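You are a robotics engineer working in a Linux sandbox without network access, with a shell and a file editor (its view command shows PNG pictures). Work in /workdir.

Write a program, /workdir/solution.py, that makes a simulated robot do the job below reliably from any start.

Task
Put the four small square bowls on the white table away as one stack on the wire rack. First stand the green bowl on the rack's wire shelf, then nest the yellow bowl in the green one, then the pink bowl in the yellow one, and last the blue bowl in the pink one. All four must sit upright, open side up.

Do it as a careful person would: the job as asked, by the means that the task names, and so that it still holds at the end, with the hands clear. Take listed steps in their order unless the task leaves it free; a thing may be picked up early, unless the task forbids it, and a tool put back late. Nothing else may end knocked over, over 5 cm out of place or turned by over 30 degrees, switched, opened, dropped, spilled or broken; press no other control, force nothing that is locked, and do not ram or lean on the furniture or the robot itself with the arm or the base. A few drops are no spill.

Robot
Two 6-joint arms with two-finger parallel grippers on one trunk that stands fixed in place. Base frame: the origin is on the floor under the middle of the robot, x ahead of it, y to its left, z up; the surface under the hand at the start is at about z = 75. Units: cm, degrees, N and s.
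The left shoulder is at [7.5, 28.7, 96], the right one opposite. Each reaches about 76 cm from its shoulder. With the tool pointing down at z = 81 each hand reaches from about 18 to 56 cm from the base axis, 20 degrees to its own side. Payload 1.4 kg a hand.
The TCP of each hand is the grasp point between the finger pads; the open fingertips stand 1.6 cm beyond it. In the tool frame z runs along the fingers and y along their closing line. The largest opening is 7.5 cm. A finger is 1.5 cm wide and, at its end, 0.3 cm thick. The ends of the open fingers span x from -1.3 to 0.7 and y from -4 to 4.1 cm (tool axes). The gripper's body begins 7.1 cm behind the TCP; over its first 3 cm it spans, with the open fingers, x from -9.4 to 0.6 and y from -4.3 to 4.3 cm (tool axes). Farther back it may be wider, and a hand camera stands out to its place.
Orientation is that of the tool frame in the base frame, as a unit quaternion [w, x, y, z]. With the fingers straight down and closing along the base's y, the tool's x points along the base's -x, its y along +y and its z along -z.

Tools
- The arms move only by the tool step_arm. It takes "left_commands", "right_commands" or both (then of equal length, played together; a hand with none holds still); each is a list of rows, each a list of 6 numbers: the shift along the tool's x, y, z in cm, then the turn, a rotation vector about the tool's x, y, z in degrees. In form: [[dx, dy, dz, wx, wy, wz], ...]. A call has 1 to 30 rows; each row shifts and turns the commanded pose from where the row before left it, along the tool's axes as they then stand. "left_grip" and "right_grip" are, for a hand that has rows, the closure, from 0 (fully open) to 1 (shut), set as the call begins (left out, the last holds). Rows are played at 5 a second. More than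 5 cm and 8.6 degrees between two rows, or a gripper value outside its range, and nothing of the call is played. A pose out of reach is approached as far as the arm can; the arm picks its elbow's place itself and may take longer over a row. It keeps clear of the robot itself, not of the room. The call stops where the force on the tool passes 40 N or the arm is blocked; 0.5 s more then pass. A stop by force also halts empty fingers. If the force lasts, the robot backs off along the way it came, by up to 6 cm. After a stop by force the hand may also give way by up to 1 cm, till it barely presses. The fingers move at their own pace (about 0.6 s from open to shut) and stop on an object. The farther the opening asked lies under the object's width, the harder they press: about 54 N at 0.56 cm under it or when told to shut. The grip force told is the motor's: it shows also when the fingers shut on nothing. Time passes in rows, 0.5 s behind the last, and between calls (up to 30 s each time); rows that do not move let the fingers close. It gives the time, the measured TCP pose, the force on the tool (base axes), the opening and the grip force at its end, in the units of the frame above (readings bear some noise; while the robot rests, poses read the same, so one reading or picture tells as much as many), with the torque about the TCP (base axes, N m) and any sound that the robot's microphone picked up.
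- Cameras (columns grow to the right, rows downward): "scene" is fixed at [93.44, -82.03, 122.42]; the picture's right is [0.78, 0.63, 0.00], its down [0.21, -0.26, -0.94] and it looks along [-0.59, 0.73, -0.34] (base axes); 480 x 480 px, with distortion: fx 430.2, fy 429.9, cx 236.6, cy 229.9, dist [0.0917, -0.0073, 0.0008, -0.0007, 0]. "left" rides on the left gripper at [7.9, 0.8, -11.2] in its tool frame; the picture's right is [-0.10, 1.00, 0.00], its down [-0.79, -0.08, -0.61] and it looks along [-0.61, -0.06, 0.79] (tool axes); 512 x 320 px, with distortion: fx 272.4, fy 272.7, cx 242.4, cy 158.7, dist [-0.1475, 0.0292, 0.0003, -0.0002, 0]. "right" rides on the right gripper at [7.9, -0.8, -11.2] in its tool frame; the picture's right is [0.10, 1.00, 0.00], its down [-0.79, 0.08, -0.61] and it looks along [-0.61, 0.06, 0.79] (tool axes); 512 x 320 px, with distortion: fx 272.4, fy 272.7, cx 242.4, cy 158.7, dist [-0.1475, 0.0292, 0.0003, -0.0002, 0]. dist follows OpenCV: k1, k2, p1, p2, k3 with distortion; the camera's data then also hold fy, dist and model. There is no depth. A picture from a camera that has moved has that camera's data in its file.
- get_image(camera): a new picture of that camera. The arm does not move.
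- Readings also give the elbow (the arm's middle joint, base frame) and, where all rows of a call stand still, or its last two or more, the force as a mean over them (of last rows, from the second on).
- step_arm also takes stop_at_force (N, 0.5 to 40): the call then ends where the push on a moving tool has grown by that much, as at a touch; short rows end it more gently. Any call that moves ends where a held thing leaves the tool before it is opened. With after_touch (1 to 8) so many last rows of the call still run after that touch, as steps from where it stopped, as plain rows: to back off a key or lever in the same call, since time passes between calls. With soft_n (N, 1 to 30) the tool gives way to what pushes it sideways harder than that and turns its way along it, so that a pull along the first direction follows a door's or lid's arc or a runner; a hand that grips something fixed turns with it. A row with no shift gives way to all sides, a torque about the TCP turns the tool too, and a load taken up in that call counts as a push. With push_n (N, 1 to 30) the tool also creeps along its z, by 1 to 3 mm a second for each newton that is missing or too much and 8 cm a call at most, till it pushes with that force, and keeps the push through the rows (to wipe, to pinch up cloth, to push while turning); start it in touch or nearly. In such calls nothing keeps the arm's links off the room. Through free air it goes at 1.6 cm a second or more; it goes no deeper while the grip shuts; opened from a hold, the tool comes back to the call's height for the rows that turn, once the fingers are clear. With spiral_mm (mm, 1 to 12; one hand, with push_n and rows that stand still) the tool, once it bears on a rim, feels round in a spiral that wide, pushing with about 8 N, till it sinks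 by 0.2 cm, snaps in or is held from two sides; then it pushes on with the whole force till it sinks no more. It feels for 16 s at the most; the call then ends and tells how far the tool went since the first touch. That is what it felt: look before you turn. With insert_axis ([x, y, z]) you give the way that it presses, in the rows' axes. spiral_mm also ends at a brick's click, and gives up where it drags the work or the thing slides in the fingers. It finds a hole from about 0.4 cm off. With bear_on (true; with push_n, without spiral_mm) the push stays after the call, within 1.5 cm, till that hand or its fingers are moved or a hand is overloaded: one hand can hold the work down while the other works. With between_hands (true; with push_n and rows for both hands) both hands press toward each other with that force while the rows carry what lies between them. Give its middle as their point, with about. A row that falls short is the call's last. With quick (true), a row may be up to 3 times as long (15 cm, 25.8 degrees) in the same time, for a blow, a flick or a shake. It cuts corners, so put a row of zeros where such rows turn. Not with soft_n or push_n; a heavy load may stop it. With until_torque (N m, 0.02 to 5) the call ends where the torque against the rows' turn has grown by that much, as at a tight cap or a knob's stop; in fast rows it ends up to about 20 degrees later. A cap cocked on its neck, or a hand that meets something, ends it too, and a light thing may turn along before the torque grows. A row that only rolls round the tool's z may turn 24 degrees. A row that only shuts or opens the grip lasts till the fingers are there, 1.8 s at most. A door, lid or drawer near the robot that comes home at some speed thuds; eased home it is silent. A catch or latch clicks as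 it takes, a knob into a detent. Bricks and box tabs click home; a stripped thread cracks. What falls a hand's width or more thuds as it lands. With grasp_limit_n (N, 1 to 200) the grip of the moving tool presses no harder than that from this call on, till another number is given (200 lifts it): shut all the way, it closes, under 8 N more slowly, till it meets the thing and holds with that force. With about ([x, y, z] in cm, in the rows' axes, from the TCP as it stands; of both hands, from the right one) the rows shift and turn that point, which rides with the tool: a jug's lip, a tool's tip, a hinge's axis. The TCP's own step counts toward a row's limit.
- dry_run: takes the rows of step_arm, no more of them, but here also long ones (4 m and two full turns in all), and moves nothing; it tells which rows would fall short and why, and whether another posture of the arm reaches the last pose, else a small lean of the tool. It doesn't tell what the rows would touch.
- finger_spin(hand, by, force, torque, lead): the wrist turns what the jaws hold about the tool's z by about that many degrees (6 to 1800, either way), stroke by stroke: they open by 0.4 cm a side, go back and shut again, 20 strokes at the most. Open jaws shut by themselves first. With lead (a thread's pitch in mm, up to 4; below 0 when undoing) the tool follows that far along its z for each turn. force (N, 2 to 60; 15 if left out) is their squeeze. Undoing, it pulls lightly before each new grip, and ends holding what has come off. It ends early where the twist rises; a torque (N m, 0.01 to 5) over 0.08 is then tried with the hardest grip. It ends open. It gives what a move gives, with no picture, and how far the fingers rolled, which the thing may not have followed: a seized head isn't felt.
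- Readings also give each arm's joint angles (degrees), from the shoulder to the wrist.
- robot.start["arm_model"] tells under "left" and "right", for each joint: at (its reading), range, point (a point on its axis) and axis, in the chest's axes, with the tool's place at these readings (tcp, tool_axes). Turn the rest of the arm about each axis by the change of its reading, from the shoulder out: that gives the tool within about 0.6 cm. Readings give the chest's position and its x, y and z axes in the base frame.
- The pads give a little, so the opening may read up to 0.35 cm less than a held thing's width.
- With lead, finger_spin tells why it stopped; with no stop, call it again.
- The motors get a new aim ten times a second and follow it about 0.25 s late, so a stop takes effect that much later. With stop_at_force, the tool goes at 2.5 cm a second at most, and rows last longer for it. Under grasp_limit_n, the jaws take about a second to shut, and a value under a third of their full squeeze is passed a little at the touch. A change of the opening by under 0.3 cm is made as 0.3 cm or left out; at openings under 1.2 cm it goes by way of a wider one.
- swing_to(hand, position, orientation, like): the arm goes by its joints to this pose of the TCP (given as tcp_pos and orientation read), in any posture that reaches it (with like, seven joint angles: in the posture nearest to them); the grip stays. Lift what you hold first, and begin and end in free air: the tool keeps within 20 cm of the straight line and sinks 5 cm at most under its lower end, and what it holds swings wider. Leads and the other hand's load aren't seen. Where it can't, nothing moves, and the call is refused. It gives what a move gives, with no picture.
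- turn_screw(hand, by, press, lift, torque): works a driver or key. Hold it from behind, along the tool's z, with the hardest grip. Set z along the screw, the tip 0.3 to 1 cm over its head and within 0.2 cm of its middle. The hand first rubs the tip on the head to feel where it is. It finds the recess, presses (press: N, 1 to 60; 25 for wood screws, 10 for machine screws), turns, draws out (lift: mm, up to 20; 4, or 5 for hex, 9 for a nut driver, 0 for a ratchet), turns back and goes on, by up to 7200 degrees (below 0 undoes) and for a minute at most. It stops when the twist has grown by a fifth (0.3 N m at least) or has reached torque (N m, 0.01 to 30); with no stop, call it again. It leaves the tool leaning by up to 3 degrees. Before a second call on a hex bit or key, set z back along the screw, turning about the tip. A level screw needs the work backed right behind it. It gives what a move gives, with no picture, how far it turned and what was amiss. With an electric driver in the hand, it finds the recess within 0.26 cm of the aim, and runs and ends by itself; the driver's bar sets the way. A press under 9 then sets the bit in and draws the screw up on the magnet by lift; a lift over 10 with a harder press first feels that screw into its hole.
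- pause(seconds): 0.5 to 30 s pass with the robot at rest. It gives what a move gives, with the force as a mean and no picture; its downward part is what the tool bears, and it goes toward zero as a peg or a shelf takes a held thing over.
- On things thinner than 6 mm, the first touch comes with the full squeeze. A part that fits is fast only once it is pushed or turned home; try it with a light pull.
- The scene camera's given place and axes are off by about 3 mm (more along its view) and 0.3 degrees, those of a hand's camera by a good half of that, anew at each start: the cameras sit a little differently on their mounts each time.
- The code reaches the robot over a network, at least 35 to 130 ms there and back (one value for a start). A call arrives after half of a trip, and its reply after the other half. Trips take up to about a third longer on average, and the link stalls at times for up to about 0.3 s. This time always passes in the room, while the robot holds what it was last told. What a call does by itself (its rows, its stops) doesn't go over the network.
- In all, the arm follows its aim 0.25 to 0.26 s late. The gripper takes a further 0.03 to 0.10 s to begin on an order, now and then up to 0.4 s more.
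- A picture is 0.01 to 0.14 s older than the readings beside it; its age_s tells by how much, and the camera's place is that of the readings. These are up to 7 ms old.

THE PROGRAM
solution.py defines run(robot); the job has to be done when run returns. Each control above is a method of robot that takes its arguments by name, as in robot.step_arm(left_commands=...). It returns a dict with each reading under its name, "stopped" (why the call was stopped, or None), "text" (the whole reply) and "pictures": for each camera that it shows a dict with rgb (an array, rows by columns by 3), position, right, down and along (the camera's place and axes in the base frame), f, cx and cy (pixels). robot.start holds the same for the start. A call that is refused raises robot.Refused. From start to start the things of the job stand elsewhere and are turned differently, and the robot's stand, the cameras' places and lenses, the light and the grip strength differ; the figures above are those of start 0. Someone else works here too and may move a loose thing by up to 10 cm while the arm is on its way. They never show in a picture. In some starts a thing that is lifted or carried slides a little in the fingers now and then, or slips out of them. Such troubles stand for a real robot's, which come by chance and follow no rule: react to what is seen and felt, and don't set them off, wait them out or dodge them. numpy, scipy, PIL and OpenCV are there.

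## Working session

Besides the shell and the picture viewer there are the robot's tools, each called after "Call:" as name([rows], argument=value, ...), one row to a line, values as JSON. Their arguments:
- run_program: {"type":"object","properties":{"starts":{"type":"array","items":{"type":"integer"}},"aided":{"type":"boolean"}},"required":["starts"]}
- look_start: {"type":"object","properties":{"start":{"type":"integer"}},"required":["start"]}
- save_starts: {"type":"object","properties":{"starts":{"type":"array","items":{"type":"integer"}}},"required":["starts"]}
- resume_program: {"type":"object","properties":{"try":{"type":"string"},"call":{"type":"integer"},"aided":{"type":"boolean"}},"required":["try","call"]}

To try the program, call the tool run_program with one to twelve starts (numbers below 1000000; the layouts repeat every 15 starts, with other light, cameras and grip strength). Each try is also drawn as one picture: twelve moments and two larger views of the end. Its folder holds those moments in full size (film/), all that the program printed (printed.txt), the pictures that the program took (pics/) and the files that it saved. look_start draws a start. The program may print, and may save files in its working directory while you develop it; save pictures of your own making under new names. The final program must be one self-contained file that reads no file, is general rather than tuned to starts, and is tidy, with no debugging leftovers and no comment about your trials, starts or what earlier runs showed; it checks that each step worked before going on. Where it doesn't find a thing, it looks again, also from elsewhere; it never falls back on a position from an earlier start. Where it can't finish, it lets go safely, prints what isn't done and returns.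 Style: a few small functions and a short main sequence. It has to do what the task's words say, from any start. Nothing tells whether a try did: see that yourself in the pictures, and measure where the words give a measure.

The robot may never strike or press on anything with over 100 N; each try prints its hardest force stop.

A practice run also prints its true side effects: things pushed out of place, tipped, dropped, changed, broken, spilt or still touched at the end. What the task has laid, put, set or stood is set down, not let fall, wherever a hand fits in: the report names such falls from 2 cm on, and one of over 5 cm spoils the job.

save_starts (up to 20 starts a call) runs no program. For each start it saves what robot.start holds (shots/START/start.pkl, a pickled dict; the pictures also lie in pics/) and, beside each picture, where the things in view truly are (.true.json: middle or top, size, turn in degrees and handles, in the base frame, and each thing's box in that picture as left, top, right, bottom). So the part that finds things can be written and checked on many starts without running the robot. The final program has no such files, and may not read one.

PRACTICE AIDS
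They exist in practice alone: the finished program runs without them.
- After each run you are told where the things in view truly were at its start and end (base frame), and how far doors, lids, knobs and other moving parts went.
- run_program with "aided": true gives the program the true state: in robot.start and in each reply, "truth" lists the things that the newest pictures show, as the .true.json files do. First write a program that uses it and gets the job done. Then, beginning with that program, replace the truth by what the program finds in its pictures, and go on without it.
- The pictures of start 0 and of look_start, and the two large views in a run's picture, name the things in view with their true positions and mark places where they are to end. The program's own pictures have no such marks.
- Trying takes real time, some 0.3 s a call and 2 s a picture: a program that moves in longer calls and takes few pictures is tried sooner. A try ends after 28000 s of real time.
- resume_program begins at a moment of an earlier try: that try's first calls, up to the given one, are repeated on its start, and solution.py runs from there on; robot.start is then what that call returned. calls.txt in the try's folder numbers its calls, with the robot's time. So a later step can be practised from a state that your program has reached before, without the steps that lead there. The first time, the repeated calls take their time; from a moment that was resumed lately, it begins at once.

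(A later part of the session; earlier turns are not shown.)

```bash
cd /workdir && cat src/c_view.py src/d_rack.py
```

```text
# ---------------------------------------------------------------- pictures

# Each bowl's direction in the plane (log red/green, log blue/green), its spread, and the least distance from grey.
HUES = {"green": (-107, 22, 0.42), "yellow": (-71, 16, 0.35), "pink": (3, 22, 0.20), "blue": (152, 18, 0.27)}
# A bowl's fitted pose, the linear equations that its outline gives for a step from that pose, the share of the
# outline that was seen, and how badly it fits.
Fit = namedtuple("Fit", "pose evidence share cost")


def camera_pose(picture):
    return from_axes([picture["right"], picture["down"], picture["along"]], picture["position"])


def tint_of(rgb):
    """The smoothed picture, and its log red/green and log blue/green."""
    image = cv2.GaussianBlur(rgb.astype(np.float32), (0, 0), 0.7) + 4
    return image, np.log(image[..., ::2] / image[..., 1:2])


def colour_cast(rgb):
    """The tint of the bright, greyish part of a picture."""
    image, tint = tint_of(rgb)
    light, daylight = image.mean(-1), np.array([-0.1, 0.08])
    grey = (light > np.median(light)) & (light < 245) & (norm(tint - daylight, axis=-1) < 0.25)
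    return np.median(tint[grey], 0) if grey.sum() > 500 else daylight


def grow(mask, pixels):
    return cv2.dilate(mask.astype(np.uint8), np.ones((2 * pixels + 1,) * 2, np.uint8)) > 0


def beyond(points, hull):
    """How far points lie outside a convex outline."""
    normal = (np.roll(hull, -1, 0) - hull)[:, ::-1] * (1, -1)
    normal /= norm(normal, axis=1, keepdims=True) + 1e-9
    return (points @ normal.T - (hull * normal).sum(1)).max(1)


class View:
    """A picture without its lens distortion, split into the bowls' colours. Poses are in the camera's frame."""

    def __init__(self, picture, cast, arm=None):
        rgb, border = picture["rgb"], 48 if arm else 0
        self.arm, self.angles = arm, arm and arm.angles
        self.f, self.centre = picture["f"], np.array([picture["cx"], picture["cy"]]) + border
        lens = np.array([[self.f, 0, picture["cx"]], [0, picture.get("fy", self.f), picture["cy"]], [0, 0, 1]])
        ideal = np.array([[self.f, 0, self.centre[0]], [0, self.f, self.centre[1]], [0, 0, 1]])
        size = (rgb.shape[1] + 2 * border, rgb.shape[0] + 2 * border)
        u, v = cv2.initUndistortRectifyMap(lens, np.array(picture.get("dist", [0] * 5), float), None, ideal, size, cv2.CV_32FC1)
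        self.image, tint = tint_of(cv2.remap(rgb, u, v, cv2.INTER_CUBIC, borderMode=cv2.BORDER_REPLICATE))
        self.clear = (u > 3) & (v > 3) & (u < rgb.shape[1] - 4) & (v < rgb.shape[0] - 4)
        a, b = np.moveaxis(tint - cast, -1, 0)
        hue, self.depth = np.degrees(np.arctan2(b, a)), np.hypot(a, b)
        vivid = (self.depth * self.image.mean(-1) > 9) & grow(self.clear, 3)
        self.masks = {colour: ndimage.binary_opening((np.abs((hue - middle + 180) % 360 - 180) < width)
                                                     & (self.depth > least) & vivid, np.ones((2, 2)))
                      for colour, (middle, width, least) in HUES.items()}
        if arm:
            for part in finger_points(arm.opening) + [grid((-9.4, 0.6), (-4.3, 4.3), (-6.5, -8))]:
                self.clear &= ~grow(self.fill(self.hull(inv(arm.mount), part)), 6)

    def project(self, T, points):
        p = apply(T, points)
        return self.f * p[..., :2] / np.maximum(p[..., 2:], 1) + self.centre

    def hull(self, T, points):
        pixels = self.project(T, points)
        return pixels[cv2.convexHull(pixels.astype(np.float32), returnPoints=False)[:, 0]]

    def fill(self, hull):
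        return cv2.fillConvexPoly(np.zeros(self.clear.shape, np.uint8), np.int32(hull * 8), 1, shift=3) > 0

    def blobs(self, colour):
        """The patches of a colour, largest first."""
        labels, _ = ndimage.label(self.masks[colour])
        sizes = np.bincount(labels[self.clear])[1:]
        return [labels == i + 1 for i in np.argsort(-sizes)[:6] if sizes[i] >= 30]

    def edge(self, colour, mask):
        """Points on a patch's outline, to a fraction of a pixel, where it borders on a dull background."""
        contours, _ = cv2.findContours(mask.astype(np.uint8), cv2.RETR_EXTERNAL, cv2.CHAIN_APPROX_NONE)
        p = np.vstack([np.zeros((0, 2), int)] + [c[:, 0] for c in contours])
        hidden = grow(~self.clear, 1) | grow(np.any([m for c, m in self.masks.items() if c != colour], 0), 4)
        if len(p) > 30:
            p = p[~hidden[p[:, 1], p[:, 0]] & (beyond(p, np.float32(cv2.convexHull(np.int32(p))[:, 0])) > -3)]
        if len(p) <= 30:
            return p[:0]
        slope = np.dstack(np.gradient(cv2.GaussianBlur(mask.astype(np.float32), (0, 0), 1.5))[::-1])[p[:, 1], p[:, 0]]
        outward = -slope / (norm(slope, axis=1, keepdims=True) + 1e-9)
        u, v = np.float32(p[:, None] + np.arange(-3, 3.6, 0.5)[:, None] * outward[:, None]).T
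        profile, depth = (cv2.remap(image, u.T.copy(), v.T.copy(), cv2.INTER_LINEAR, borderMode=cv2.BORDER_REPLICATE)
                          for image in (self.image, np.float32(self.depth)))
        profile -= 0.85 * profile.mean(-1, keepdims=True)
        profile -= profile[:, -3:].mean(1, keepdims=True)
        inner = profile[:, :3].mean(1, keepdims=True)
        share = np.clip((profile * inner).sum(-1) / ((inner * inner).sum(-1) + 1e-6), 0, 1)
        p = p + (share[:, 2:-2].sum(1, keepdims=True) / 2 - 2.25) * outward
        return p[depth[:, -1] < np.minimum(0.4, 0.65 * depth[:, 0])]

    def fit(self, colour, T, cov):
        """Fit a bowl to its outline, from a guess T with this covariance. None if no such bowl is there."""
        if min(apply(T, BOWL)[:, 2]) < 1:
            return None
        near = grow(self.fill(self.hull(T, BOWL)), 12)
        mask = np.any([np.zeros_like(near)] + [blob for blob in self.blobs(colour) if near[blob].mean() > 0.25], 0)
        edge = self.edge(colour, mask)
        length = len(edge)
        if length < 30:
            return None
        edge, noise = edge[::length // 160 + 1], 0.3 + 0.025 * self.f / norm(T[:3, 3])

        def misses(steps):
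            return np.array([beyond(edge, self.hull(t, BOWL)) for t in T @ nudge(steps)])

        step, prior = np.zeros(6), inv(cov)
        for scale in noise * np.r_[np.geomspace(40, 1.5, 12), [1.5] * 3]:
            miss, J = linearise(misses, step)
            weight = 25 / len(miss) / (scale ** 2 + miss ** 2)
            step = step - np.linalg.solve(J.T * weight @ J + prior, J.T * weight @ miss + prior @ step)
        T = T @ nudge(step)
        miss, J = linearise(misses, np.zeros(6))
        hull, matched = self.hull(T, BOWL), np.mean(np.abs(miss) < 3 * noise)
        inside = self.fill(hull)
        shown = inside & self.clear & (mask | (self.depth < 0.3) & ~np.any(list(self.masks.values()), 0))
        spilt, filled = (~grow(inside, 3))[mask & self.clear].mean(), mask[shown].sum() / (shown.sum() + 1)
        self.why = (length, matched, spilt, filled)  # DEV
        if spilt > 0.04 or filled < 0.5 or matched + filled < 1.3:
            return None
        # The first column stands for an outline that is found too wide or too narrow all round.
        rows = np.c_[np.ones(len(miss)), J, miss] * np.sqrt(25 / len(miss) / (scale ** 2 + miss ** 2))[:, None]
        evidence = np.linalg.qr(np.vstack([rows, np.eye(8)[0] / noise]), mode="r")[1:7, 1:]
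        share = length * matched / cv2.arcLength(np.float32(hull), True)
        return Fit(T, evidence, share, np.log1p((miss / scale) ** 2).mean())


# ---------------------------------------------------------------- finding the rack

BAR_POINTS = np.vstack([[np.r_[p, np.subtract(b, a) / norm(np.subtract(b, a)), width] for p in spread(a, b, 4.5 if width else 9)]
                        for a, b, width in RACK_BARS + RACK_WIRES])


def straight_edges(view, count=16):
    """For each of several directions, how clearly a straight edge runs that way through each pixel (0 to 1)."""
    dy, dx = np.gradient(np.log(view.image.mean(-1) + 20))
    maps = []
    for a in np.arange(count) * np.pi / count:
        line, t = np.zeros((15, 15), np.float32), np.linspace(-6, 6, 40)
        np.add.at(line, (np.rint(7 + t * np.sin(a)).astype(int), np.rint(7 + t * np.cos(a)).astype(int)), 1 / len(t))
        maps.append(np.abs(cv2.filter2D(dy * np.float32(np.cos(a)) - dx * np.float32(np.sin(a)), -1, line)))
    best = np.max(maps, 0)
    maps = np.maximum(maps * (maps / (best + 1e-6)) ** 4 - 2 * np.median(best[view.clear]), 0)
    return maps / (maps + 0.015)


def rack_scorer(view, camera, reach):
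    """A function that tells how well racks at given (x, y, yaw) match the edges within `reach` pixels of their bars."""
    maps = np.array([cv2.dilate(m, np.ones((2 * reach + 1,) * 2, np.uint8)) for m in straight_edges(view)])
    maps -= (np.roll(maps, 4, 0) + np.roll(maps, -4, 0)) / 4
    maps[:, ~view.clear] = maps[:, view.clear].mean()
    maps -= maps.mean()

    def score(places):
        T = inv(camera) @ upright(places[:, 0], places[:, 1], TABLE, places[:, 2])
        middle = view.project(T, BAR_POINTS[:, :3])
        run = view.project(T, BAR_POINTS[:, :3] + BAR_POINTS[:, 3:6]) - middle
        angle = np.arctan2(run[..., 1], run[..., 0])
        half = view.f * BAR_POINTS[:, 6] / 2 / np.maximum(apply(T, BAR_POINTS[:, :3])[..., 2], 1)
        direction, total = np.rint(angle * len(maps) / np.pi).astype(int) % len(maps), 0
        for side in (half, -half):
            u = np.rint(middle[..., 0] - side * np.sin(angle)).astype(int).clip(0, maps.shape[2] - 1)
            v = np.rint(middle[..., 1] + side * np.cos(angle)).astype(int).clip(0, maps.shape[1] - 1)
            total += maps[direction, v, u].mean(-1) / 2
        return total
    return score


def find_rack(shots):
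    """The rack's pose that best fits pictures (view, camera pose), and how well it fits the last of them."""
    coarse, fine = ([rack_scorer(view, camera, reach) for view, camera in shots] for reach in (4, 1))
    places = grid(np.arange(26, 95, 2), np.arange(-80, 81, 2), np.arange(0, 180, 6))
    scores = np.concatenate([sum(f(part) for f in coarse) for part in np.array_split(places, 20)])
    found = []
    for _ in range(10):
        best = places[scores.argmax()]
        scores[(norm(places[:, :2] - best[:2], axis=1) < 4) & (np.abs((places[:, 2] - best[2] + 90) % 180 - 90) < 13)] = -9
        near = best + grid(np.arange(-2.4, 2.5, 0.4), np.arange(-2.4, 2.5, 0.4), np.arange(-6, 6.1, 1))
        fit = sum(f(near) for f in coarse) + sum(f(near) for f in fine) + 2 * fine[-1](near)
        found.append((fit.max(), *near[fit.argmax()]))
    _, x, y, yaw = max(found)
    return upright(x, y, TABLE, yaw), fine[-1](np.array([[x, y, yaw]]))[0]
```

```bash
cd /workdir && cat src/e_world.py src/f_plan.py
```

```text
# ---------------------------------------------------------------- what is known of the room

# How far things may be from where they are believed to be: three shifts, then three turns.
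FLEX = (0.2, 0.2, 0.2, 0.35, 0.35, 0.35)      # a tool, anew in each posture
STANDING = (5, 5, 0.05, 0.5, 0.5, 30)         # a bowl that stands somewhere on a level surface
RELEASED = (0.4, 0.4, 0.8, 6, 6, 3)           # a bowl that has just been let go
JOSTLED = (0.7, 0.7, 0.03, 0.5, 0.5, 4)       # the stack, once another bowl is put in
GRIPPED = (0.25, 0.1, 0.25, 2, 2, 2)          # the tool on a bowl's wall
SLID = (0.6, 0.1, 0.6, 2, 10, 3)              # the same, after the bowl has slid
ARM_ERROR = (0.7, 0.7, 0.7, 2.2, 2.2, 2.2, 1, 1, 1)    # the six joint readings, then the arm's place
# Boxes (middle, half size) round the robot's beam, and round the rack's shelf and end frames in the rack's frame.
BEAM = ((4.3, 0, 83), (12.4, 43.3, 3.3))
RACK_BOXES = ([((0, 0, 14.6), (16, 10.4, 0.5))] + [((x, 0, 16), (0.6, 10.5, 1.1)) for x in (-15.75, 15.75)]
              + [((x, y, 8), (0.6, 0.6, 8)) for x in (-15.75, 15.75) for y in (-9.95, 9.95)])


class Belief:
    """A joint Gaussian over the errors of the arms, of the scene camera and of the bowls' poses."""

    def __init__(self):
        self.slots, self.anchors, self.mean, self.cov = {}, {}, np.zeros(0), np.zeros((0, 0))

    def reset(self, name, sigma, anchor=np.eye(4), on=None):
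        """Believe anew that something is at a pose, which may be relative to the thing it stands on."""
        if name not in self.slots:
            self.slots[name] = len(self.mean) + np.arange(len(sigma))
            self.mean, self.cov = np.r_[self.mean, np.zeros(len(sigma))], block_diag(self.cov, np.eye(len(sigma)))
        i, self.anchors[name] = self.slots[name], (anchor, on)
        self.mean[i] = self.cov[i] = self.cov[:, i] = 0
        self.loosen(name, sigma)

    def loosen(self, name, sigma):
        self.cov[self.slots[name], self.slots[name]] += np.square(sigma)

    def error(self, name, x=None):
        return (self.mean if x is None else x)[..., self.slots[name]]

    def pose(self, name, x=None):
        anchor, on = self.anchors[name]
        return (self.pose(on, x) if on else np.eye(4)) @ anchor @ nudge(self.error(name, x))

    def tool(self, arm, q, x=None):
        """Where the tool truly is when the joints read q."""
        error = self.error(arm.hand, x)
        return pose(error[..., 6:]) @ arm.fk(q + error[..., :6]) @ self.pose(f"{arm.hand} flex", x)

    def aim(self, arm, T):
        """What the joints read when the tool truly is at T."""
        error = self.error(arm.hand)
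        return arm.ik(pose(-error[6:]) @ T @ inv(self.pose(f"{arm.hand} flex"))) - error[:6]

    def camera(self, view, x=None):
        return self.tool(view.arm, view.angles, x) @ view.arm.mount if view.arm else self.pose("scene", x)

    def observe(self, view, colour, held=False):
        """Fit a bowl where it is expected and take that in. None if it isn't seen there."""
        def seen(x):
            return inv(self.pose("grasp", x) @ view.arm.mount) if held else inv(self.camera(view, x)) @ self.pose(colour, x)

        if not held and self.camera(view)[2, 3] < self.pose(colour)[2, 3] + 1:
            return None
        guess = seen(self.mean)
        _, H = linearise(lambda x: between(guess, seen(x)), self.mean)
        fit, x = view.fit(colour, guess, H @ self.cov @ H.T), self.mean
        if not fit:
            return None
        for _ in range(3):
            miss, H = linearise(lambda x: between(fit.pose, seen(x)) @ fit.evidence[:, :6].T + fit.evidence[:, 6], x)
            miss, doubt = miss + H @ (self.mean - x), H @ self.cov @ H.T + np.eye(6)
            gain = self.cov @ H.T @ inv(doubt)
            x = self.mean - gain @ miss
        surprise = miss @ inv(doubt) @ miss
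        view.why += (fit.share, fit.cost, surprise)  # DEV
        if surprise > 30:
            return None
        self.mean, self.cov = x, self.cov - gain @ doubt @ gain.T
        return fit._replace(cost=fit.cost + surprise / 25)


class World:
    """The robot, and what it has seen of the rack and the bowls."""

    def __init__(self, robot):
        self.robot, self.belief = robot, Belief()
        self.arms = [Arm(robot, hand) for hand in ("left", "right")]
        self.casts = {name: colour_cast(picture["rgb"]) for name, picture in robot.start["pictures"].items()}
        self.shots, self.stack, self.lost = [], [], set(ORDER)
        self.rack = self.table = self.held = self.holder = None
        self.belief.reset("scene", (0.3, 0.3, 0.5, 0.3, 0.3, 0.3), camera_pose(robot.start["pictures"]["scene"]))
        for arm in self.arms:
            self.belief.reset(arm.hand, ARM_ERROR)
            self.belief.reset(f"{arm.hand} flex", FLEX)

    def bowl(self, colour):
        return self.belief.pose(colour)

    def standing(self):
        return [colour for colour in ORDER if colour in self.belief.slots and colour != self.held]

    def tool(self, arm):
        return self.belief.tool(arm, arm.goal)

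    def other(self, arm):
        return self.arms[1 - self.arms.index(arm)]

    def look(self, arm=None):
        """Take a picture, with an arm's camera or the scene's, and return the bowls that it shows."""
        name = arm.hand if arm else "scene"
        view = View(self.robot.get_image(camera=name)["pictures"][name], self.casts[name], arm)
        if arm:
            self.belief.reset(f"{arm.hand} flex", FLEX)
        fits = {colour: self.belief.observe(view, colour) for colour in self.standing()[::-1]}
        for colour in ORDER:
            cost = fits[colour].cost if fits.get(colour) else 9 if colour in self.lost else 1.5
            if cost > 0.8 and colour not in self.stack[:-1] + [self.held]:
                fits[colour] = self.find(view, colour, cost - 0.3) or fits.get(colour)
        if arm and arm is self.holder:
            fits[self.held] = self.check_hold(view)
        self.shots.append((view, self.belief.camera(view)))
        seen = {colour for colour, fit in fits.items() if fit}
        self.lost -= seen
        return seen

    def guesses(self, view, colour):
        """Where the patches of a colour would put that bowl, as arguments for resetting the belief."""
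        camera = self.belief.camera(view)
        lowest, under = (self.stack[0], len(self.stack) - 1) if colour in self.stack else (colour, 0)
        for blob, level in itertools.product(view.blobs(colour)[:3], (SHELF,) if colour in self.stack else (TABLE, SHELF)):
            ray = camera[:3, :3] @ np.r_[(np.argwhere(blob).mean(0)[::-1] - view.centre) / view.f, 1]
            depth = (level + (RIM + under * NEST if under else RIM / 2) - camera[2, 3]) / ray[2]
            x, y, _ = camera[:3, 3] + depth * ray
            if depth > 0 and 0 < x < 110 and abs(y) < 110 and 10 < blob.sum() * (depth / view.f) ** 2 < 160:
                yield from ((lowest, STANDING, upright(x, y, level, yaw)) for yaw in (0, 30, 60))
        if self.stack and colour == ORDER[len(self.stack) % 4] and colour in self.lost:
            yield colour, RELEASED, pose(NEST * Z), self.stack[-1]

    def find(self, view, colour, worst):
        """Search a picture for a bowl on the table, on the shelf or in the stack; the stack is found by its top bowl."""
        best = None
        for guess in list(self.guesses(view, colour)):
            trial = copy.deepcopy(self.belief)
            trial.reset(*guess)
            fit = trial.observe(view, colour)
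            if fit and fit.share > 0.3 and fit.cost < worst and (not best or fit.cost - fit.share < best.cost - best.share):
                best, belief = fit, trial
        if best:
            self.belief = belief
        return best

    def check_hold(self, view):
        """Measure how the held bowl lies in the fingers, which it may have slid in. False if it isn't there."""
        self.belief.loosen("grasp", np.multiply(SLID, 0.15))
        if self.belief.observe(view, self.held, held=True):
            return True
        grasp = self.belief.pose("grasp")
        for turn in (0, 20, -20):
            trial = copy.deepcopy(self.belief)
            trial.reset("grasp", SLID, grasp @ pose(rotvec=turn * Y))
            if trial.observe(view, self.held, held=True):
                self.belief = trial
                return True
        return False

    def gap(self, arm, q, without=()):
        """How near the arm and its load come to anything at the readings q, leaving out the things `without`."""
        other = self.other(arm)
        boxes = [(pose(BEAM[0]), BEAM[1]), (pose(other.base + 100 * Z), (6, 6, 24))]
        boxes += [] if "table" in without else [(pose(), (300, 300, TABLE))]
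        boxes += [(pose(centre), [r + 2] * 3) for centre, r in zip(*other.balls(other.goal)) if r > 3]
        boxes += [(self.bowl(c) @ pose(RIM / 2 * Z), (4.5, 4.5, RIM / 2)) for c in self.standing() if c not in without]
        if self.rack is None:
            boxes.append((pose((100, 0, TABLE)), (80, 200, 17)))
        else:
            boxes += [(self.rack @ pose(middle), half) for middle, half in RACK_BOXES]
        error = self.belief.error(arm.hand)
        centres, radii = arm.balls(q + error[:6])
        rigid = finger_points(OPEN) + ([apply(inv(self.belief.pose("grasp")), BOWL[::7])] if arm is self.holder and self.held not in without else [])
        points = np.concatenate([centres + error[6:], apply(self.belief.tool(arm, q), np.vstack(rigid))], -2)
        radii, least = np.r_[radii, np.zeros(points.shape[-2] - len(radii))], np.inf
        for T, half in boxes:
            d = np.abs(apply(inv(T), points)) - half
            least = np.minimum(least, (norm(np.maximum(d, 0), axis=-1) + np.minimum(d.max(-1), 0) - radii).min(-1))
        return least


# ---------------------------------------------------------------- moving about

def outward(arm, T):
    """The level direction from the arm's base to a pose."""
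    d = (T[..., :3, 3] - arm.base) * (1, 1, 0)
    return d / norm(d, axis=-1, keepdims=True)


def glide(world, arm, T, within=0.25):
    """Move the tool in a straight line to T."""
    start = world.tool(arm)
    path = world.belief.aim(arm, start @ nudge(np.linspace(0, between(start, T), 20)[1:]))
    if arm.slack(path[-1]) < 0.1 or np.isnan(path).any():
        raise Trouble(f"the {arm.hand} arm cannot reach that far")
    arm.follow(path, pace=1.3)
    arm.settle(within)


def travel(world, arm, goal):
    """Move the arm to the readings `goal` by the shortest of a set of routes that keeps clear of everything."""
    if arm.slack(goal) < 0.1:
        raise Trouble(f"the {arm.hand} arm cannot reach that far")
    ends = np.array([arm.goal, goal])
    tools, end_gaps = arm.fk(ends), world.gap(arm, ends)
    shifts = grid((0, 5, 10, 16, 23), (0, 6, 13, 21))
    stops = [arm.ik(pose(shifts[:, :1] * Z - shifts[:, 1:] * outward(arm, T)) @ T) for T in tools]
    stops = [np.vstack([q, s[1:][np.isfinite(s[1:]).all(1)].clip(*(arm.limits + [[4], [-4]]))]) for q, s in zip(ends, stops)]

    @functools.lru_cache(None)
    def free(a, b):
        q = spread(a, b, 2.5)
        away = norm(arm.fk(q)[:, None, :3, 3] - tools[:, :3, 3], axis=-1)
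        return (world.gap(arm, q) > np.minimum(3.5, (end_gaps - 0.4 + 0.15 * away).min(1))).all()

    routes = [np.array([ends[0], a, b, ends[1]]) for a, b in itertools.product(*stops)]
    for route in sorted(routes, key=lambda r: norm(np.diff(r, axis=0), axis=1).sum()):
        if all(free(tuple(route[i]), tuple(route[i + 1])) for i in (0, 2, 1)):
            arm.follow(np.vstack([spread(a, b, 1) for a, b in zip(route, route[1:])]))
            return arm.settle(0.7)
    raise Trouble(f"the {arm.hand} arm finds no free way")


def park(world, arm):
    """Fold the arm away to its own side, high over the table."""
    goal = np.array([45 * np.sign(arm.base[1]), -12, 92, 80, 0, 0])
    if np.abs(arm.goal - goal).max() > 3:
        travel(world, arm, goal)


def overlook(world, arm, point, swing=0):
    """Look down on a point from high up with an arm's camera, and return the bowls that are seen."""
    park(world, world.other(arm))
    towards = point - arm.base
    azimuth = np.degrees(np.arctan2(towards[1], towards[0])) + swing
    q = grid([azimuth], np.arange(-40, 41, 4), np.arange(30, 131, 4), np.arange(30, 99, 4), [0], [-swing])
    q = q[arm.slack(q) > 1]
    tools = world.belief.tool(arm, q)
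    sight = apply(inv(tools @ arm.mount), point[None])[:, 0]
    cost = (np.abs(np.degrees(np.arctan2(sight[:, 1], sight[:, 2])) + 14) / 5 + np.abs(norm(sight, axis=1) - 36) / 12
            + (180 - tilt_of(tools)) / 20 + np.maximum(102 - tools[:, 2, 3], 0) * 5)
    best = q[np.argsort(cost)[:60]]
    travel(world, arm, best[np.argmax(world.gap(arm, best) > 4)])
    return world.look(arm)


# ---------------------------------------------------------------- choosing grasps and places

def wall_grasp(side, pitch):
    """The tool's pose on a bowl's wall: leaning with the wall, and pitched forward along it."""
    tool = from_axes([side * Y, side * X, -Z], (0, 0, 0)) @ pose(rotvec=-pitch * Y) @ pose((0.4, 0, -0.3))
    lowest = apply(tool, finger_points(0)[0][:2])[:, 2].min()
    return pose((4.52, 0, RIM), WALL_SLOPE * Y) @ pose((-DEPTH - lowest) * Z) @ tool


PITCHES = grid((1, -1), np.arange(-15, 56, 5))
GRASPS = QUARTERS @ np.array([wall_grasp(*p) for p in PITCHES])[:, None]    # by kind of grasp, then by wall
AWKWARD = np.abs(PITCHES[:, 1] - 15) / 50
BACK = pose(-6.5 * Z)
TIPS = range(0, 13, 2)


def raised(arm, T, height):
    """A pose above T, and a little towards the arm, where there is more reach."""
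    return pose(height * (Z - 0.3 * outward(arm, T))) @ T


def tipped(arm, bowl, angle):
    """A bowl's pose, tipped towards the arm, which gives the arm more reach."""
    middle = (bowl @ pose(RIM / 2 * Z))[..., :3, 3]
    return pose(middle + 0.04 * angle * Z, angle * np.cross(outward(arm, bowl), Z)) @ pose(-middle) @ bowl


def room(world, arm, tools, without):
    """By how many cm the arm can reach these tool poses, and those above and behind them, clear of other things."""
    q = world.belief.aim(arm, np.stack([tools, raised(arm, tools, HOVER), tools @ BACK], -3))
    spare = np.minimum(arm.slack(q).min(-1), 2)
    ok = spare > 0
    spare[ok] = np.minimum(spare[ok], 2 * (world.gap(arm, q[ok], without).min(-1) - 0.7))
    return spare


def rooms(world, bowls, without, tip=0):
    """The room for taking or leaving bowls at these poses: by pose, arm, kind of grasp and wall."""
    spare = [room(world, arm, tipped(arm, bowls, tip)[..., None, None, :, :] @ GRASPS, without) for arm in world.arms]
    return np.where(np.stack(spare, -3) > 0.3, np.stack(spare, -3), -np.inf)


def rooms_on_rack(world, bowls):
    """The same for leaving bowls on the rack, where they may be tipped if there is no other way."""
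    return np.maximum(rooms(world, bowls, ORDER), rooms(world, bowls, ORDER, TIPS[-2]) - 1.5)


def merit(here, there):
    """How good each arm and kind of grasp is for carrying a bowl between two places with this much room."""
    return np.maximum(np.minimum(here.max(-1), there.max(-1)) - AWKWARD, -9)


def table_spots(world, colour):
    """Free places on the table, among the things that stand on it, each turned another way."""
    places = grid(np.arange(24, 80, 2.5), np.arange(-80, 81, 2.5))
    spots = upright(*places.T, TABLE, 37 * np.arange(len(places)))
    free = (np.abs(apply(inv(world.rack), spots[:, :3, 3])[:, :2]) > (23.5, 17.5)).any(1) & (beyond(places, world.table) < 0)
    for other in set(world.standing()) - {colour}:
        free &= norm(places - world.bowl(other)[:2, 3], axis=1) > 12
    return spots[free][::free.sum() // 150 + 1]


class Ways:
    """The ways of taking a bowl away: straight from where it stands, or by way of a free place on the table."""

    def __init__(self, world, colour):
        self.spots = table_spots(world, colour)
        self.here, self.midway = (rooms(world, T, [colour]) for T in (world.bowl(colour), self.spots))

    def merits(self, there):
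        """How good they are for a place with this much room: first the straight way, then each of the others."""
        first, second = (merit(self.midway, end).max((-2, -1)) for end in (self.here, there))
        return np.r_[merit(self.here, there).max(), np.minimum(first, second) - 1.5]


def shelf_spot(world):
    """The place on the shelf, as near its middle as may be, to which all the bowls are brought most easily."""
    ways = [Ways(world, colour) for colour in ORDER]

    def ease(theres):
        merits = [way.merits(there).max() for way, there in zip(ways, theres)]
        return min(merits) + np.mean(merits)

    places = grid((-10, -8, -6, -3, 0, 3, 6, 8, 10), (-5.2, -4.2, -2.1, 0, 2.1, 4.2, 5.2))
    costs = (places[:, 0] / 10) ** 2 + 1.5 * (places[:, 1] / 5) ** 4 + np.abs(places[:, 1]) / 10
    best, ceiling = -np.inf, ease([np.full_like(ways[0].here, 2)] * 4)
    for cost, (u, v) in zip(np.sort(costs), places[costs.argsort()]):
        if best < ceiling - cost:
            spots = world.rack @ upright(u, v, SHELF - TABLE, np.arange(0, 90, 15))
            for spot in spots:
                score = ease(rooms_on_rack(world, spot @ upright(0, 0, (0.5, 3, 4.5, 6), 0))) - cost
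                if score > best:
                    best, chosen = score, spot
    return chosen


def choose(world, colour, goal):
    """The arm and the grasp for a bowl, and a place on the table if it has to be passed on by way of one."""
    ways, there = Ways(world, colour), rooms_on_rack(world, goal @ pose(1.4 * Z * bool(world.stack)))
    merits = ways.merits(there)
    if merits.max() < -5:
        raise Trouble("no grasp reaches both the bowl and its place")
    way = merits.argmax()
    options = merit(ways.here, ways.midway[way - 1] if way else there)
    arm, kind = np.unravel_index(options.argmax(), options.shape)
    return world.arms[arm], GRASPS[kind, ways.here[arm, kind].argmax()], ways.spots[way - 1] if way else None
```

```bash
cd /workdir && cat src/g_main.py; cat dev/build.sh; cat dev/tail.py
```

```text
# ---------------------------------------------------------------- the steps

def nearest_arms(world, point):
    return sorted(world.arms, key=lambda arm: norm(point - arm.base))


def locate(world, colour):
    """Look for a bowl where it was last seen, then with the scene camera, then all over the table."""
    def last_seen(swing):
        point = world.bowl(colour)[:3, 3]
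        return colour in overlook(world, nearest_arms(world, point)[0], point, swing)

    world.lost.add(colour)
    if colour in world.belief.slots and last_seen(0):
        return
    for arm in world.arms:
        park(world, arm)
    if colour in world.look() or colour in world.belief.slots and (last_seen(20) or last_seen(-20)):
        return
    for reach, arm, azimuth in itertools.product((45, 22), world.arms, np.radians((0, 40, -40, 75, -75))):
        if colour in overlook(world, arm, arm.base + (reach * np.cos(azimuth), reach * np.sin(azimuth), TABLE)):
            return
    raise Trouble(f"the {colour} bowl is nowhere to be seen")


def locate_rack(world):
    """Find the rack in the latest pictures, and look at it from above until it shows where it was expected."""
    for swing in (0, 15, -15, 0):
        guess, _ = find_rack(world.shots[-3:])
        point = guess[:3, 3] + 12 * Z
        overlook(world, nearest_arms(world, point)[0], point, swing)
        rack, clarity = find_rack(world.shots[-4:])
        if clarity > 0.2 and norm(rack[:3, 3] - guess[:3, 3]) < 6:
            world.rack = rack
            return
    raise Trouble("the rack is nowhere to be seen")


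def survey(world):
    """Raise the hands, and find the bowls and the rack."""
    for arm in world.arms:
        arm.follow(arm.ik(pose(np.linspace(0, max(99 - arm.fk(arm.goal)[2, 3], 0), 10)[:, None] * Z) @ arm.fk(arm.goal)))
        park(world, arm)
        arm.grip(OPEN)
    world.look()
    middle = np.mean([world.bowl(c)[:3, 3] for c in world.standing()] or [(45, 0, TABLE)], 0)
    for arm in nearest_arms(world, middle)[::-1]:
        overlook(world, arm, (middle + (50, np.clip(middle[1], -30, 30), TABLE)) / 2)
    locate_rack(world)
    for colour in ORDER:
        if colour not in world.standing():
            locate(world, colour)
    corners = [world.bowl(c)[:2, 3] for c in ORDER] + list(apply(world.rack, grid((-16, 16), (-10, 10), [0]))[:, :2])
    world.table = cv2.convexHull(np.float32(corners))[:, 0].astype(float)


def unmoved(world, arm, colour):
    """Look, and make sure that a bowl is still about where it was."""
    before = world.bowl(colour)
    if colour not in world.look(arm):
        raise Trouble(f"the {colour} bowl is not in sight")
    change = between(before, world.bowl(colour))
    if norm(change[:3]) > 2.5 or norm(change[3:]) > 20:
        raise Trouble(f"the {colour} bowl has moved")


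def back_off(world, arm):
    """Draw the open fingers back from a bowl's wall."""
    glide(world, arm, world.tool(arm) @ BACK, within=1)


def look_at_load(world, arm):
    """Make sure that the bowl is still in the hand, and return the bowls that are seen."""
    if arm.opening < EMPTY:
        raise Trouble(f"the {world.held} bowl is not in the hand")
    seen = world.look(arm)
    if world.held not in seen:
        raise Trouble(f"the {world.held} bowl does not lie in the hand as it should")
    return seen


def lift(world, arm):
    """Raise the bowl that has just been gripped. If it stands under something, draw it out from there first."""
    start = world.tool(arm)
    for way, heading in [(0, 0), *grid((3, 5.5, 8, 11), range(0, 360, 30))]:
        out = pose(way * upright(0, 0, 0, heading)[:3, 0] + 0.4 * Z) @ start
        path = world.belief.aim(arm, np.array([start, out, *(raised(arm, out, h) for h in (1.5, 3, HOVER))]))
        if arm.slack(path).min() > 0.2:
            drawn, lifted = (world.gap(arm, q, ["table"]) for q in (np.linspace(path[0], path[1], 6), path[2:]))
            if lifted.min() > 1.3 and drawn.min() > min(drawn[0] - 0.3, 1):
                if way:
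                    glide(world, arm, out, within=np.inf)
                break
    glide(world, arm, raised(arm, world.tool(arm), HOVER), within=1)


def pick(world, arm, colour, grasp):
    park(world, world.other(arm))
    travel(world, arm, world.belief.aim(arm, world.bowl(colour) @ grasp @ BACK))
    unmoved(world, arm, colour)
    glide(world, arm, world.bowl(colour) @ grasp)
    unmoved(world, arm, colour)
    if norm(between(world.belief.tool(arm, arm.angles), world.bowl(colour) @ grasp)[:3]) > 0.3:
        glide(world, arm, world.bowl(colour) @ grasp)
    arm.grip(0)
    world.held, world.holder = colour, arm
    world.belief.reset("grasp", GRIPPED, grasp)
    lift(world, arm)
    look_at_load(world, arm)


def tool_for(world, arm, goal, nesting):
    """The tool's pose for letting the bowl go at its goal, tipped a little where the reach needs it."""
    for tip in TIPS:
        tool = tipped(arm, goal, tip) @ world.belief.pose("grasp")
        if nesting:
            fingertips = apply(inv(world.bowl(world.stack[-1])) @ tool, np.vstack(finger_points(0)))[:, 2].min()
            tool[2, 3] += max(RIM + 0.55 - fingertips, 0.3)
        if arm.slack(world.belief.aim(arm, np.array([tool, raised(arm, tool, HOVER - nesting)]))).min() > 0.3:
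            return tool
    raise Trouble("the place is out of reach with the bowl held like this")


def best_turn(world, arm, goal):
    """Which of the four ways round the held bowl is best put at its goal."""
    spare = [room(world, arm, tipped(arm, goal, tip) @ QUARTERS @ world.belief.pose("grasp"), ORDER) for tip in TIPS]
    return QUARTERS[np.mean(spare, 0).argmax()]


def let_go(world, arm, opening):
    arm.grip(opening)
    world.held = world.holder = None
    back_off(world, arm)
    arm.grip(OPEN)


def set_down(world, arm, spot):
    """Stand the held bowl at a spot on the shelf or on the table."""
    spot = spot @ best_turn(world, arm, spot)
    travel(world, arm, world.belief.aim(arm, raised(arm, tool_for(world, arm, spot, False), HOVER)))
    look_at_load(world, arm)
    glide(world, arm, raised(arm, tool_for(world, arm, spot, False), 1))
    glide(world, arm, tool_for(world, arm, spot, False), within=np.inf)
    world.belief.reset(world.held, (1, 1, 0.1, 3, 3, 8), spot)
    let_go(world, arm, OPEN)


def top_of_stack(world):
    """Where a bowl comes to stand, upright, in the top one of the stack."""
    top = world.bowl(world.stack[-1])
    x, y, z = apply(top, (RIM * Z)[None])[0]
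    return upright(x, y, z - RIM + NEST, np.degrees(np.arctan2(top[1, 0], top[0, 0])))


def nest(world, arm):
    """Lower the held bowl into the stack until the outer finger is just over the rim, and let it slip home."""
    for _ in range(3):
        expected = top_of_stack(world)
        turn = best_turn(world, arm, expected)
        travel(world, arm, world.belief.aim(arm, raised(arm, tool_for(world, arm, expected @ turn, True), HOVER - 1)))
        if not set(world.stack) & look_at_load(world, arm):
            locate(world, world.stack[-1])
        elif norm(between(expected, top_of_stack(world))[:3]) < 2:
            break
    else:
        raise Trouble("the stack is not where it was")
    glide(world, arm, raised(arm, tool_for(world, arm, top_of_stack(world) @ turn, True), 1.5))
    look_at_load(world, arm)
    glide(world, arm, tool_for(world, arm, top_of_stack(world) @ turn, True), within=0.3)
    world.belief.loosen(world.stack[0], JOSTLED)
    world.belief.reset(world.held, RELEASED, pose(NEST * Z), on=world.stack[-1])
    let_go(world, arm, 1.5)


def in_place(world, colour):
    """Whether a bowl sits upright where it belongs: on the shelf, or deep in the top bowl of the stack."""
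    bowl = world.bowl(colour)
    if world.stack:
        offset = between(world.bowl(world.stack[-1]), bowl)[:3] - NEST * Z
        return (np.abs(offset) < (1, 1, 0.9)).all() and tilt_of(bowl) < 10
    offset = between(world.rack, bowl)[:3] - (SHELF - TABLE) * Z
    return (np.abs(offset) < (12, 7, 0.8)).all() and tilt_of(bowl) < 6


def free_hands(world):
    """After a mishap, put down what is still held, and draw the fingers back from whatever they are at."""
    arm = world.holder
    if arm and arm.opening > EMPTY:
        spots = table_spots(world, world.held)
        spare = room(world, arm, spots[:, None] @ QUARTERS @ world.belief.pose("grasp"), [world.held]).max(1)
        set_down(world, arm, spots[np.argmax(spare - norm(spots[:, :2, 3] - world.tool(arm)[:2, 3], axis=1) / 40)])
    elif arm:
        x, y, _ = (world.tool(arm) @ inv(world.belief.pose("grasp")))[:3, 3]
        world.belief.reset(world.held, STANDING, upright(x, y, TABLE, 0))
    world.held = world.holder = None
    for arm in world.arms:
        arm.grip(OPEN)
        if world.gap(arm, arm.goal) < 1.5:
            back_off(world, arm)


def put_away(world, colour):
    """Bring a bowl to its place, by way of the table if need be. After a mishap, look afresh and go on from there."""
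    trouble = None
    for _ in range(10):
        try:
            if trouble:
                free_hands(world)
                locate(world, colour)
            if not in_place(world, colour):
                goal = top_of_stack(world) if world.stack else shelf_spot(world)
                arm, grasp, stopover = choose(world, colour, goal)
                pick(world, arm, colour, grasp)
                if stopover is not None or not world.stack:
                    set_down(world, arm, goal if stopover is None else stopover)
                else:
                    nest(world, arm)
                if colour not in world.look(arm):
                    locate(world, colour)
            if in_place(world, colour):
                world.stack.append(colour)
                return
            trouble = None
        except Trouble as error:
            trouble = error
    raise trouble or Trouble(f"the {colour} bowl does not sit right")


def run(robot):
    world = World(robot)
    try:
        survey(world)
        for colour in ORDER:
            put_away(world, colour)
    except Trouble as trouble:
        print(f"Not put away: {', '.join(ORDER[len(world.stack):])}, because {trouble}.")
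    try:
        free_hands(world)
        for arm in world.arms:
            park(world, arm)
    except Trouble as trouble:
        print(f"The hands are not clear, because {trouble}.")
#!/bin/bash
# build.sh [dev] [extra files]
cd /workdir; cat src/[a-z]_*.py > dev/sol.py; cp dev/sol.py solution.py
if [ "$1" = dev ]; then shift; cat "$@" dev/tail.py </dev/null >> solution.py; fi
python -m py_compile solution.py && wc -l dev/sol.py


# ================================================================ development logging
import pickle, time, traceback
np.set_printoptions(precision=2, suppress=True, linewidth=200)
_LOG = []; _TXT = open('log.txt', 'w'); _S = {}
def say(*a): print(*a, file=_TXT, flush=True)
def brief(T): return '(%.2f %.2f %.2f yaw %.1f tilt %.1f)' % (*T[:3, 3], np.degrees(np.arctan2(T[1, 0] - T[0, 1], T[0, 0] + T[1, 1])), tilt_of(T))
class Spy:
    def __init__(s, robot): s._r = robot; s.start = robot.start; s.Refused = robot.Refused; s.last = robot.start; s.n = 0
    def __getattr__(s, name):
        def call(**k):
            r = getattr(s._r, name)(**k); s.last = r; s.n += 1
            if name == 'get_image': s.pic = r['pictures'][k['camera']]
            if name == 'step_arm':
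                h = 'left' if 'left_commands' in k else 'right'; s.arm_reply = r; _S['t'] = r['t']
                say('   call', s.n, h, len(k[h + '_commands']), 'rows t', r['t'], 'tcp', r[h + '_tcp_pos'], 'F', r[h + '_force'], 'w', r[h + '_gripper_width'], r[h + '_finger_force'], r['stopped'] or '', [(x, r[x]) for x in r if 'sound' in x or 'short' in x or 'hear' in x] or '')
                if r['stopped']: say(r['text'])
            return r
        return call
def _truth(world):
    th = world.robot.last.get('truth') or []
    return [t for t in th if t['name'] == 'square bowl']
_look = World.look
def look(self, arm=None):
    lost = set(self.lost); before = copy.deepcopy(self.belief); ih = self.belief.pose('grasp') if self.held else None; t0 = time.process_time()
    seen = _look(self, arm); view, cam = self.shots[-1]
    say('LOOK', len(_LOG), 'call', self.robot.n, arm.hand if arm else 'scene', sorted(seen), 'cpu %.1f' % (time.process_time() - t0), 'cal', self.belief.error(arm.hand) if arm else '', self.belief.error(arm.hand + ' flex') if arm else '')
    T = _truth(self); poses = {}
    for c in ORDER:
        if c == self.held: P = self.belief.tool(self.holder, self.holder.angles) @ inv(self.belief.pose('grasp'))
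        elif c in self.belief.slots: P = self.bowl(c)
        else: continue
        poses[c] = P
        if c not in seen: continue
        m = (P @ [0, 0, 2.2, 1])[:3]; s = ''
        if T:
            t = min(T, key=lambda t: norm(t['centre'] - m)); yaw = np.degrees(np.arctan2(P[1, 0] - P[0, 1], P[0, 0] + P[1, 1]))
            s = 'err %s yaw %.1f truetilt %s z %s' % (m - t['centre'], (yaw - t['yaw'] + 45) % 90 - 45, t['tilt'], t['foot_top_z'])
        say('      ', c, brief(P), s, ('inhand %s' % self.belief.error('grasp')) if c == self.held else '')
    if T: say('       truth', [(t['centre'], t['yaw'], t['tilt']) for t in T if t['centre'][2] > 77.25 or t['tilt']])
    _LOG.append(dict(call=self.robot.n, hand=arm and arm.hand, pic=self.robot.pic, angles=arm and arm.angles, opening=arm and arm.opening, before=before.__dict__, after=copy.deepcopy(self.belief.__dict__), camera=cam, poses=poses,
                     seen=sorted(seen), lost=lost, held=self.held, holder=self.holder and self.holder.hand, stack=list(self.stack), rack=self.rack, truth=self.robot.last.get('truth')))
    return seen
World.look = look
_observe = Belief.observe
def observe(self, view, colour, held=False):
    view.why = (); r = _observe(self, view, colour, held)
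    if view.why and self is _S['w'].belief: say('        obs', colour, 'ok' if r else 'NO', np.array(view.why))
    return r
Belief.observe = observe
_init = World.__init__
def init(self, robot): _init(self, robot); _S['w'] = self
World.__init__ = init
_settle = Arm.settle
def settle(self, within):
    a = between(self.fk(self.angles), self.fk(self.goal)); n = self.robot.n; _settle(self, within); b = between(self.fk(self.angles), self.fk(self.goal))
    say('   settle', within, '%.2f/%.1f -> %.2f/%.1f in' % (norm(a[:3]), norm(a[3:]), norm(b[:3]), norm(b[3:])), self.robot.n - n, 'slack %.1f' % self.slack(self.goal), 'lead', self.lead)
Arm.settle = settle
def _wrap(name, show=None):
    f = globals()[name]
    def g(*a, **k):
        say('>>', name, *[x.hand if isinstance(x, Arm) else x for x in a if isinstance(x, (str, Arm))]); t0 = time.process_time()
        try: r = f(*a, **k)
        except Trouble as e: say('!! TROUBLE in', name, e); _S.setdefault('troubles', []).append(f'{name}: {e}'); raise
        if show: say('<<', name, show(r, *a), 'cpu %.1f' % (time.process_time() - t0))
        return r
    globals()[name] = g
def _kind(g):
    i = np.abs(GRASPS - g).sum((2, 3)); k, w = np.unravel_index(i.argmin(), i.shape); return PITCHES[k], w
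for _n in ('pick', 'nest', 'set_down', 'locate', 'locate_rack', 'free_hands'):
    if _n in globals(): _wrap(_n)
_wrap('find_rack', lambda r, *a: (brief(r[0]), round(float(r[1]), 2)))
_wrap('in_place', lambda r, w, c: (r, between(w.bowl(w.stack[-1]) if w.stack else w.rack, w.bowl(c))[:3].round(2).tolist(), round(float(tilt_of(w.bowl(c))), 1)))
_wrap('shelf_spot', lambda r, w: (brief(r), brief(inv(w.rack) @ r)))
_wrap('choose', lambda r, *a: (r[0].hand, _kind(r[1]), r[2] is not None and brief(r[2])))
_run = run
def run(robot):
    t0 = time.process_time()
    try: _run(Spy(robot))
    except Exception: say(traceback.format_exc()); print(traceback.format_exc()[-400:])
    print('looks', len(_LOG), 'cpu %.0f' % (time.process_time() - t0), 't', _S.get('t'), list(dict.fromkeys(_S.get('troubles', []))), len(_S.get('troubles', [])))
    pickle.dump(({k: v for k, v in robot.start.items()}, _LOG), open('log.pkl', 'wb'))
```

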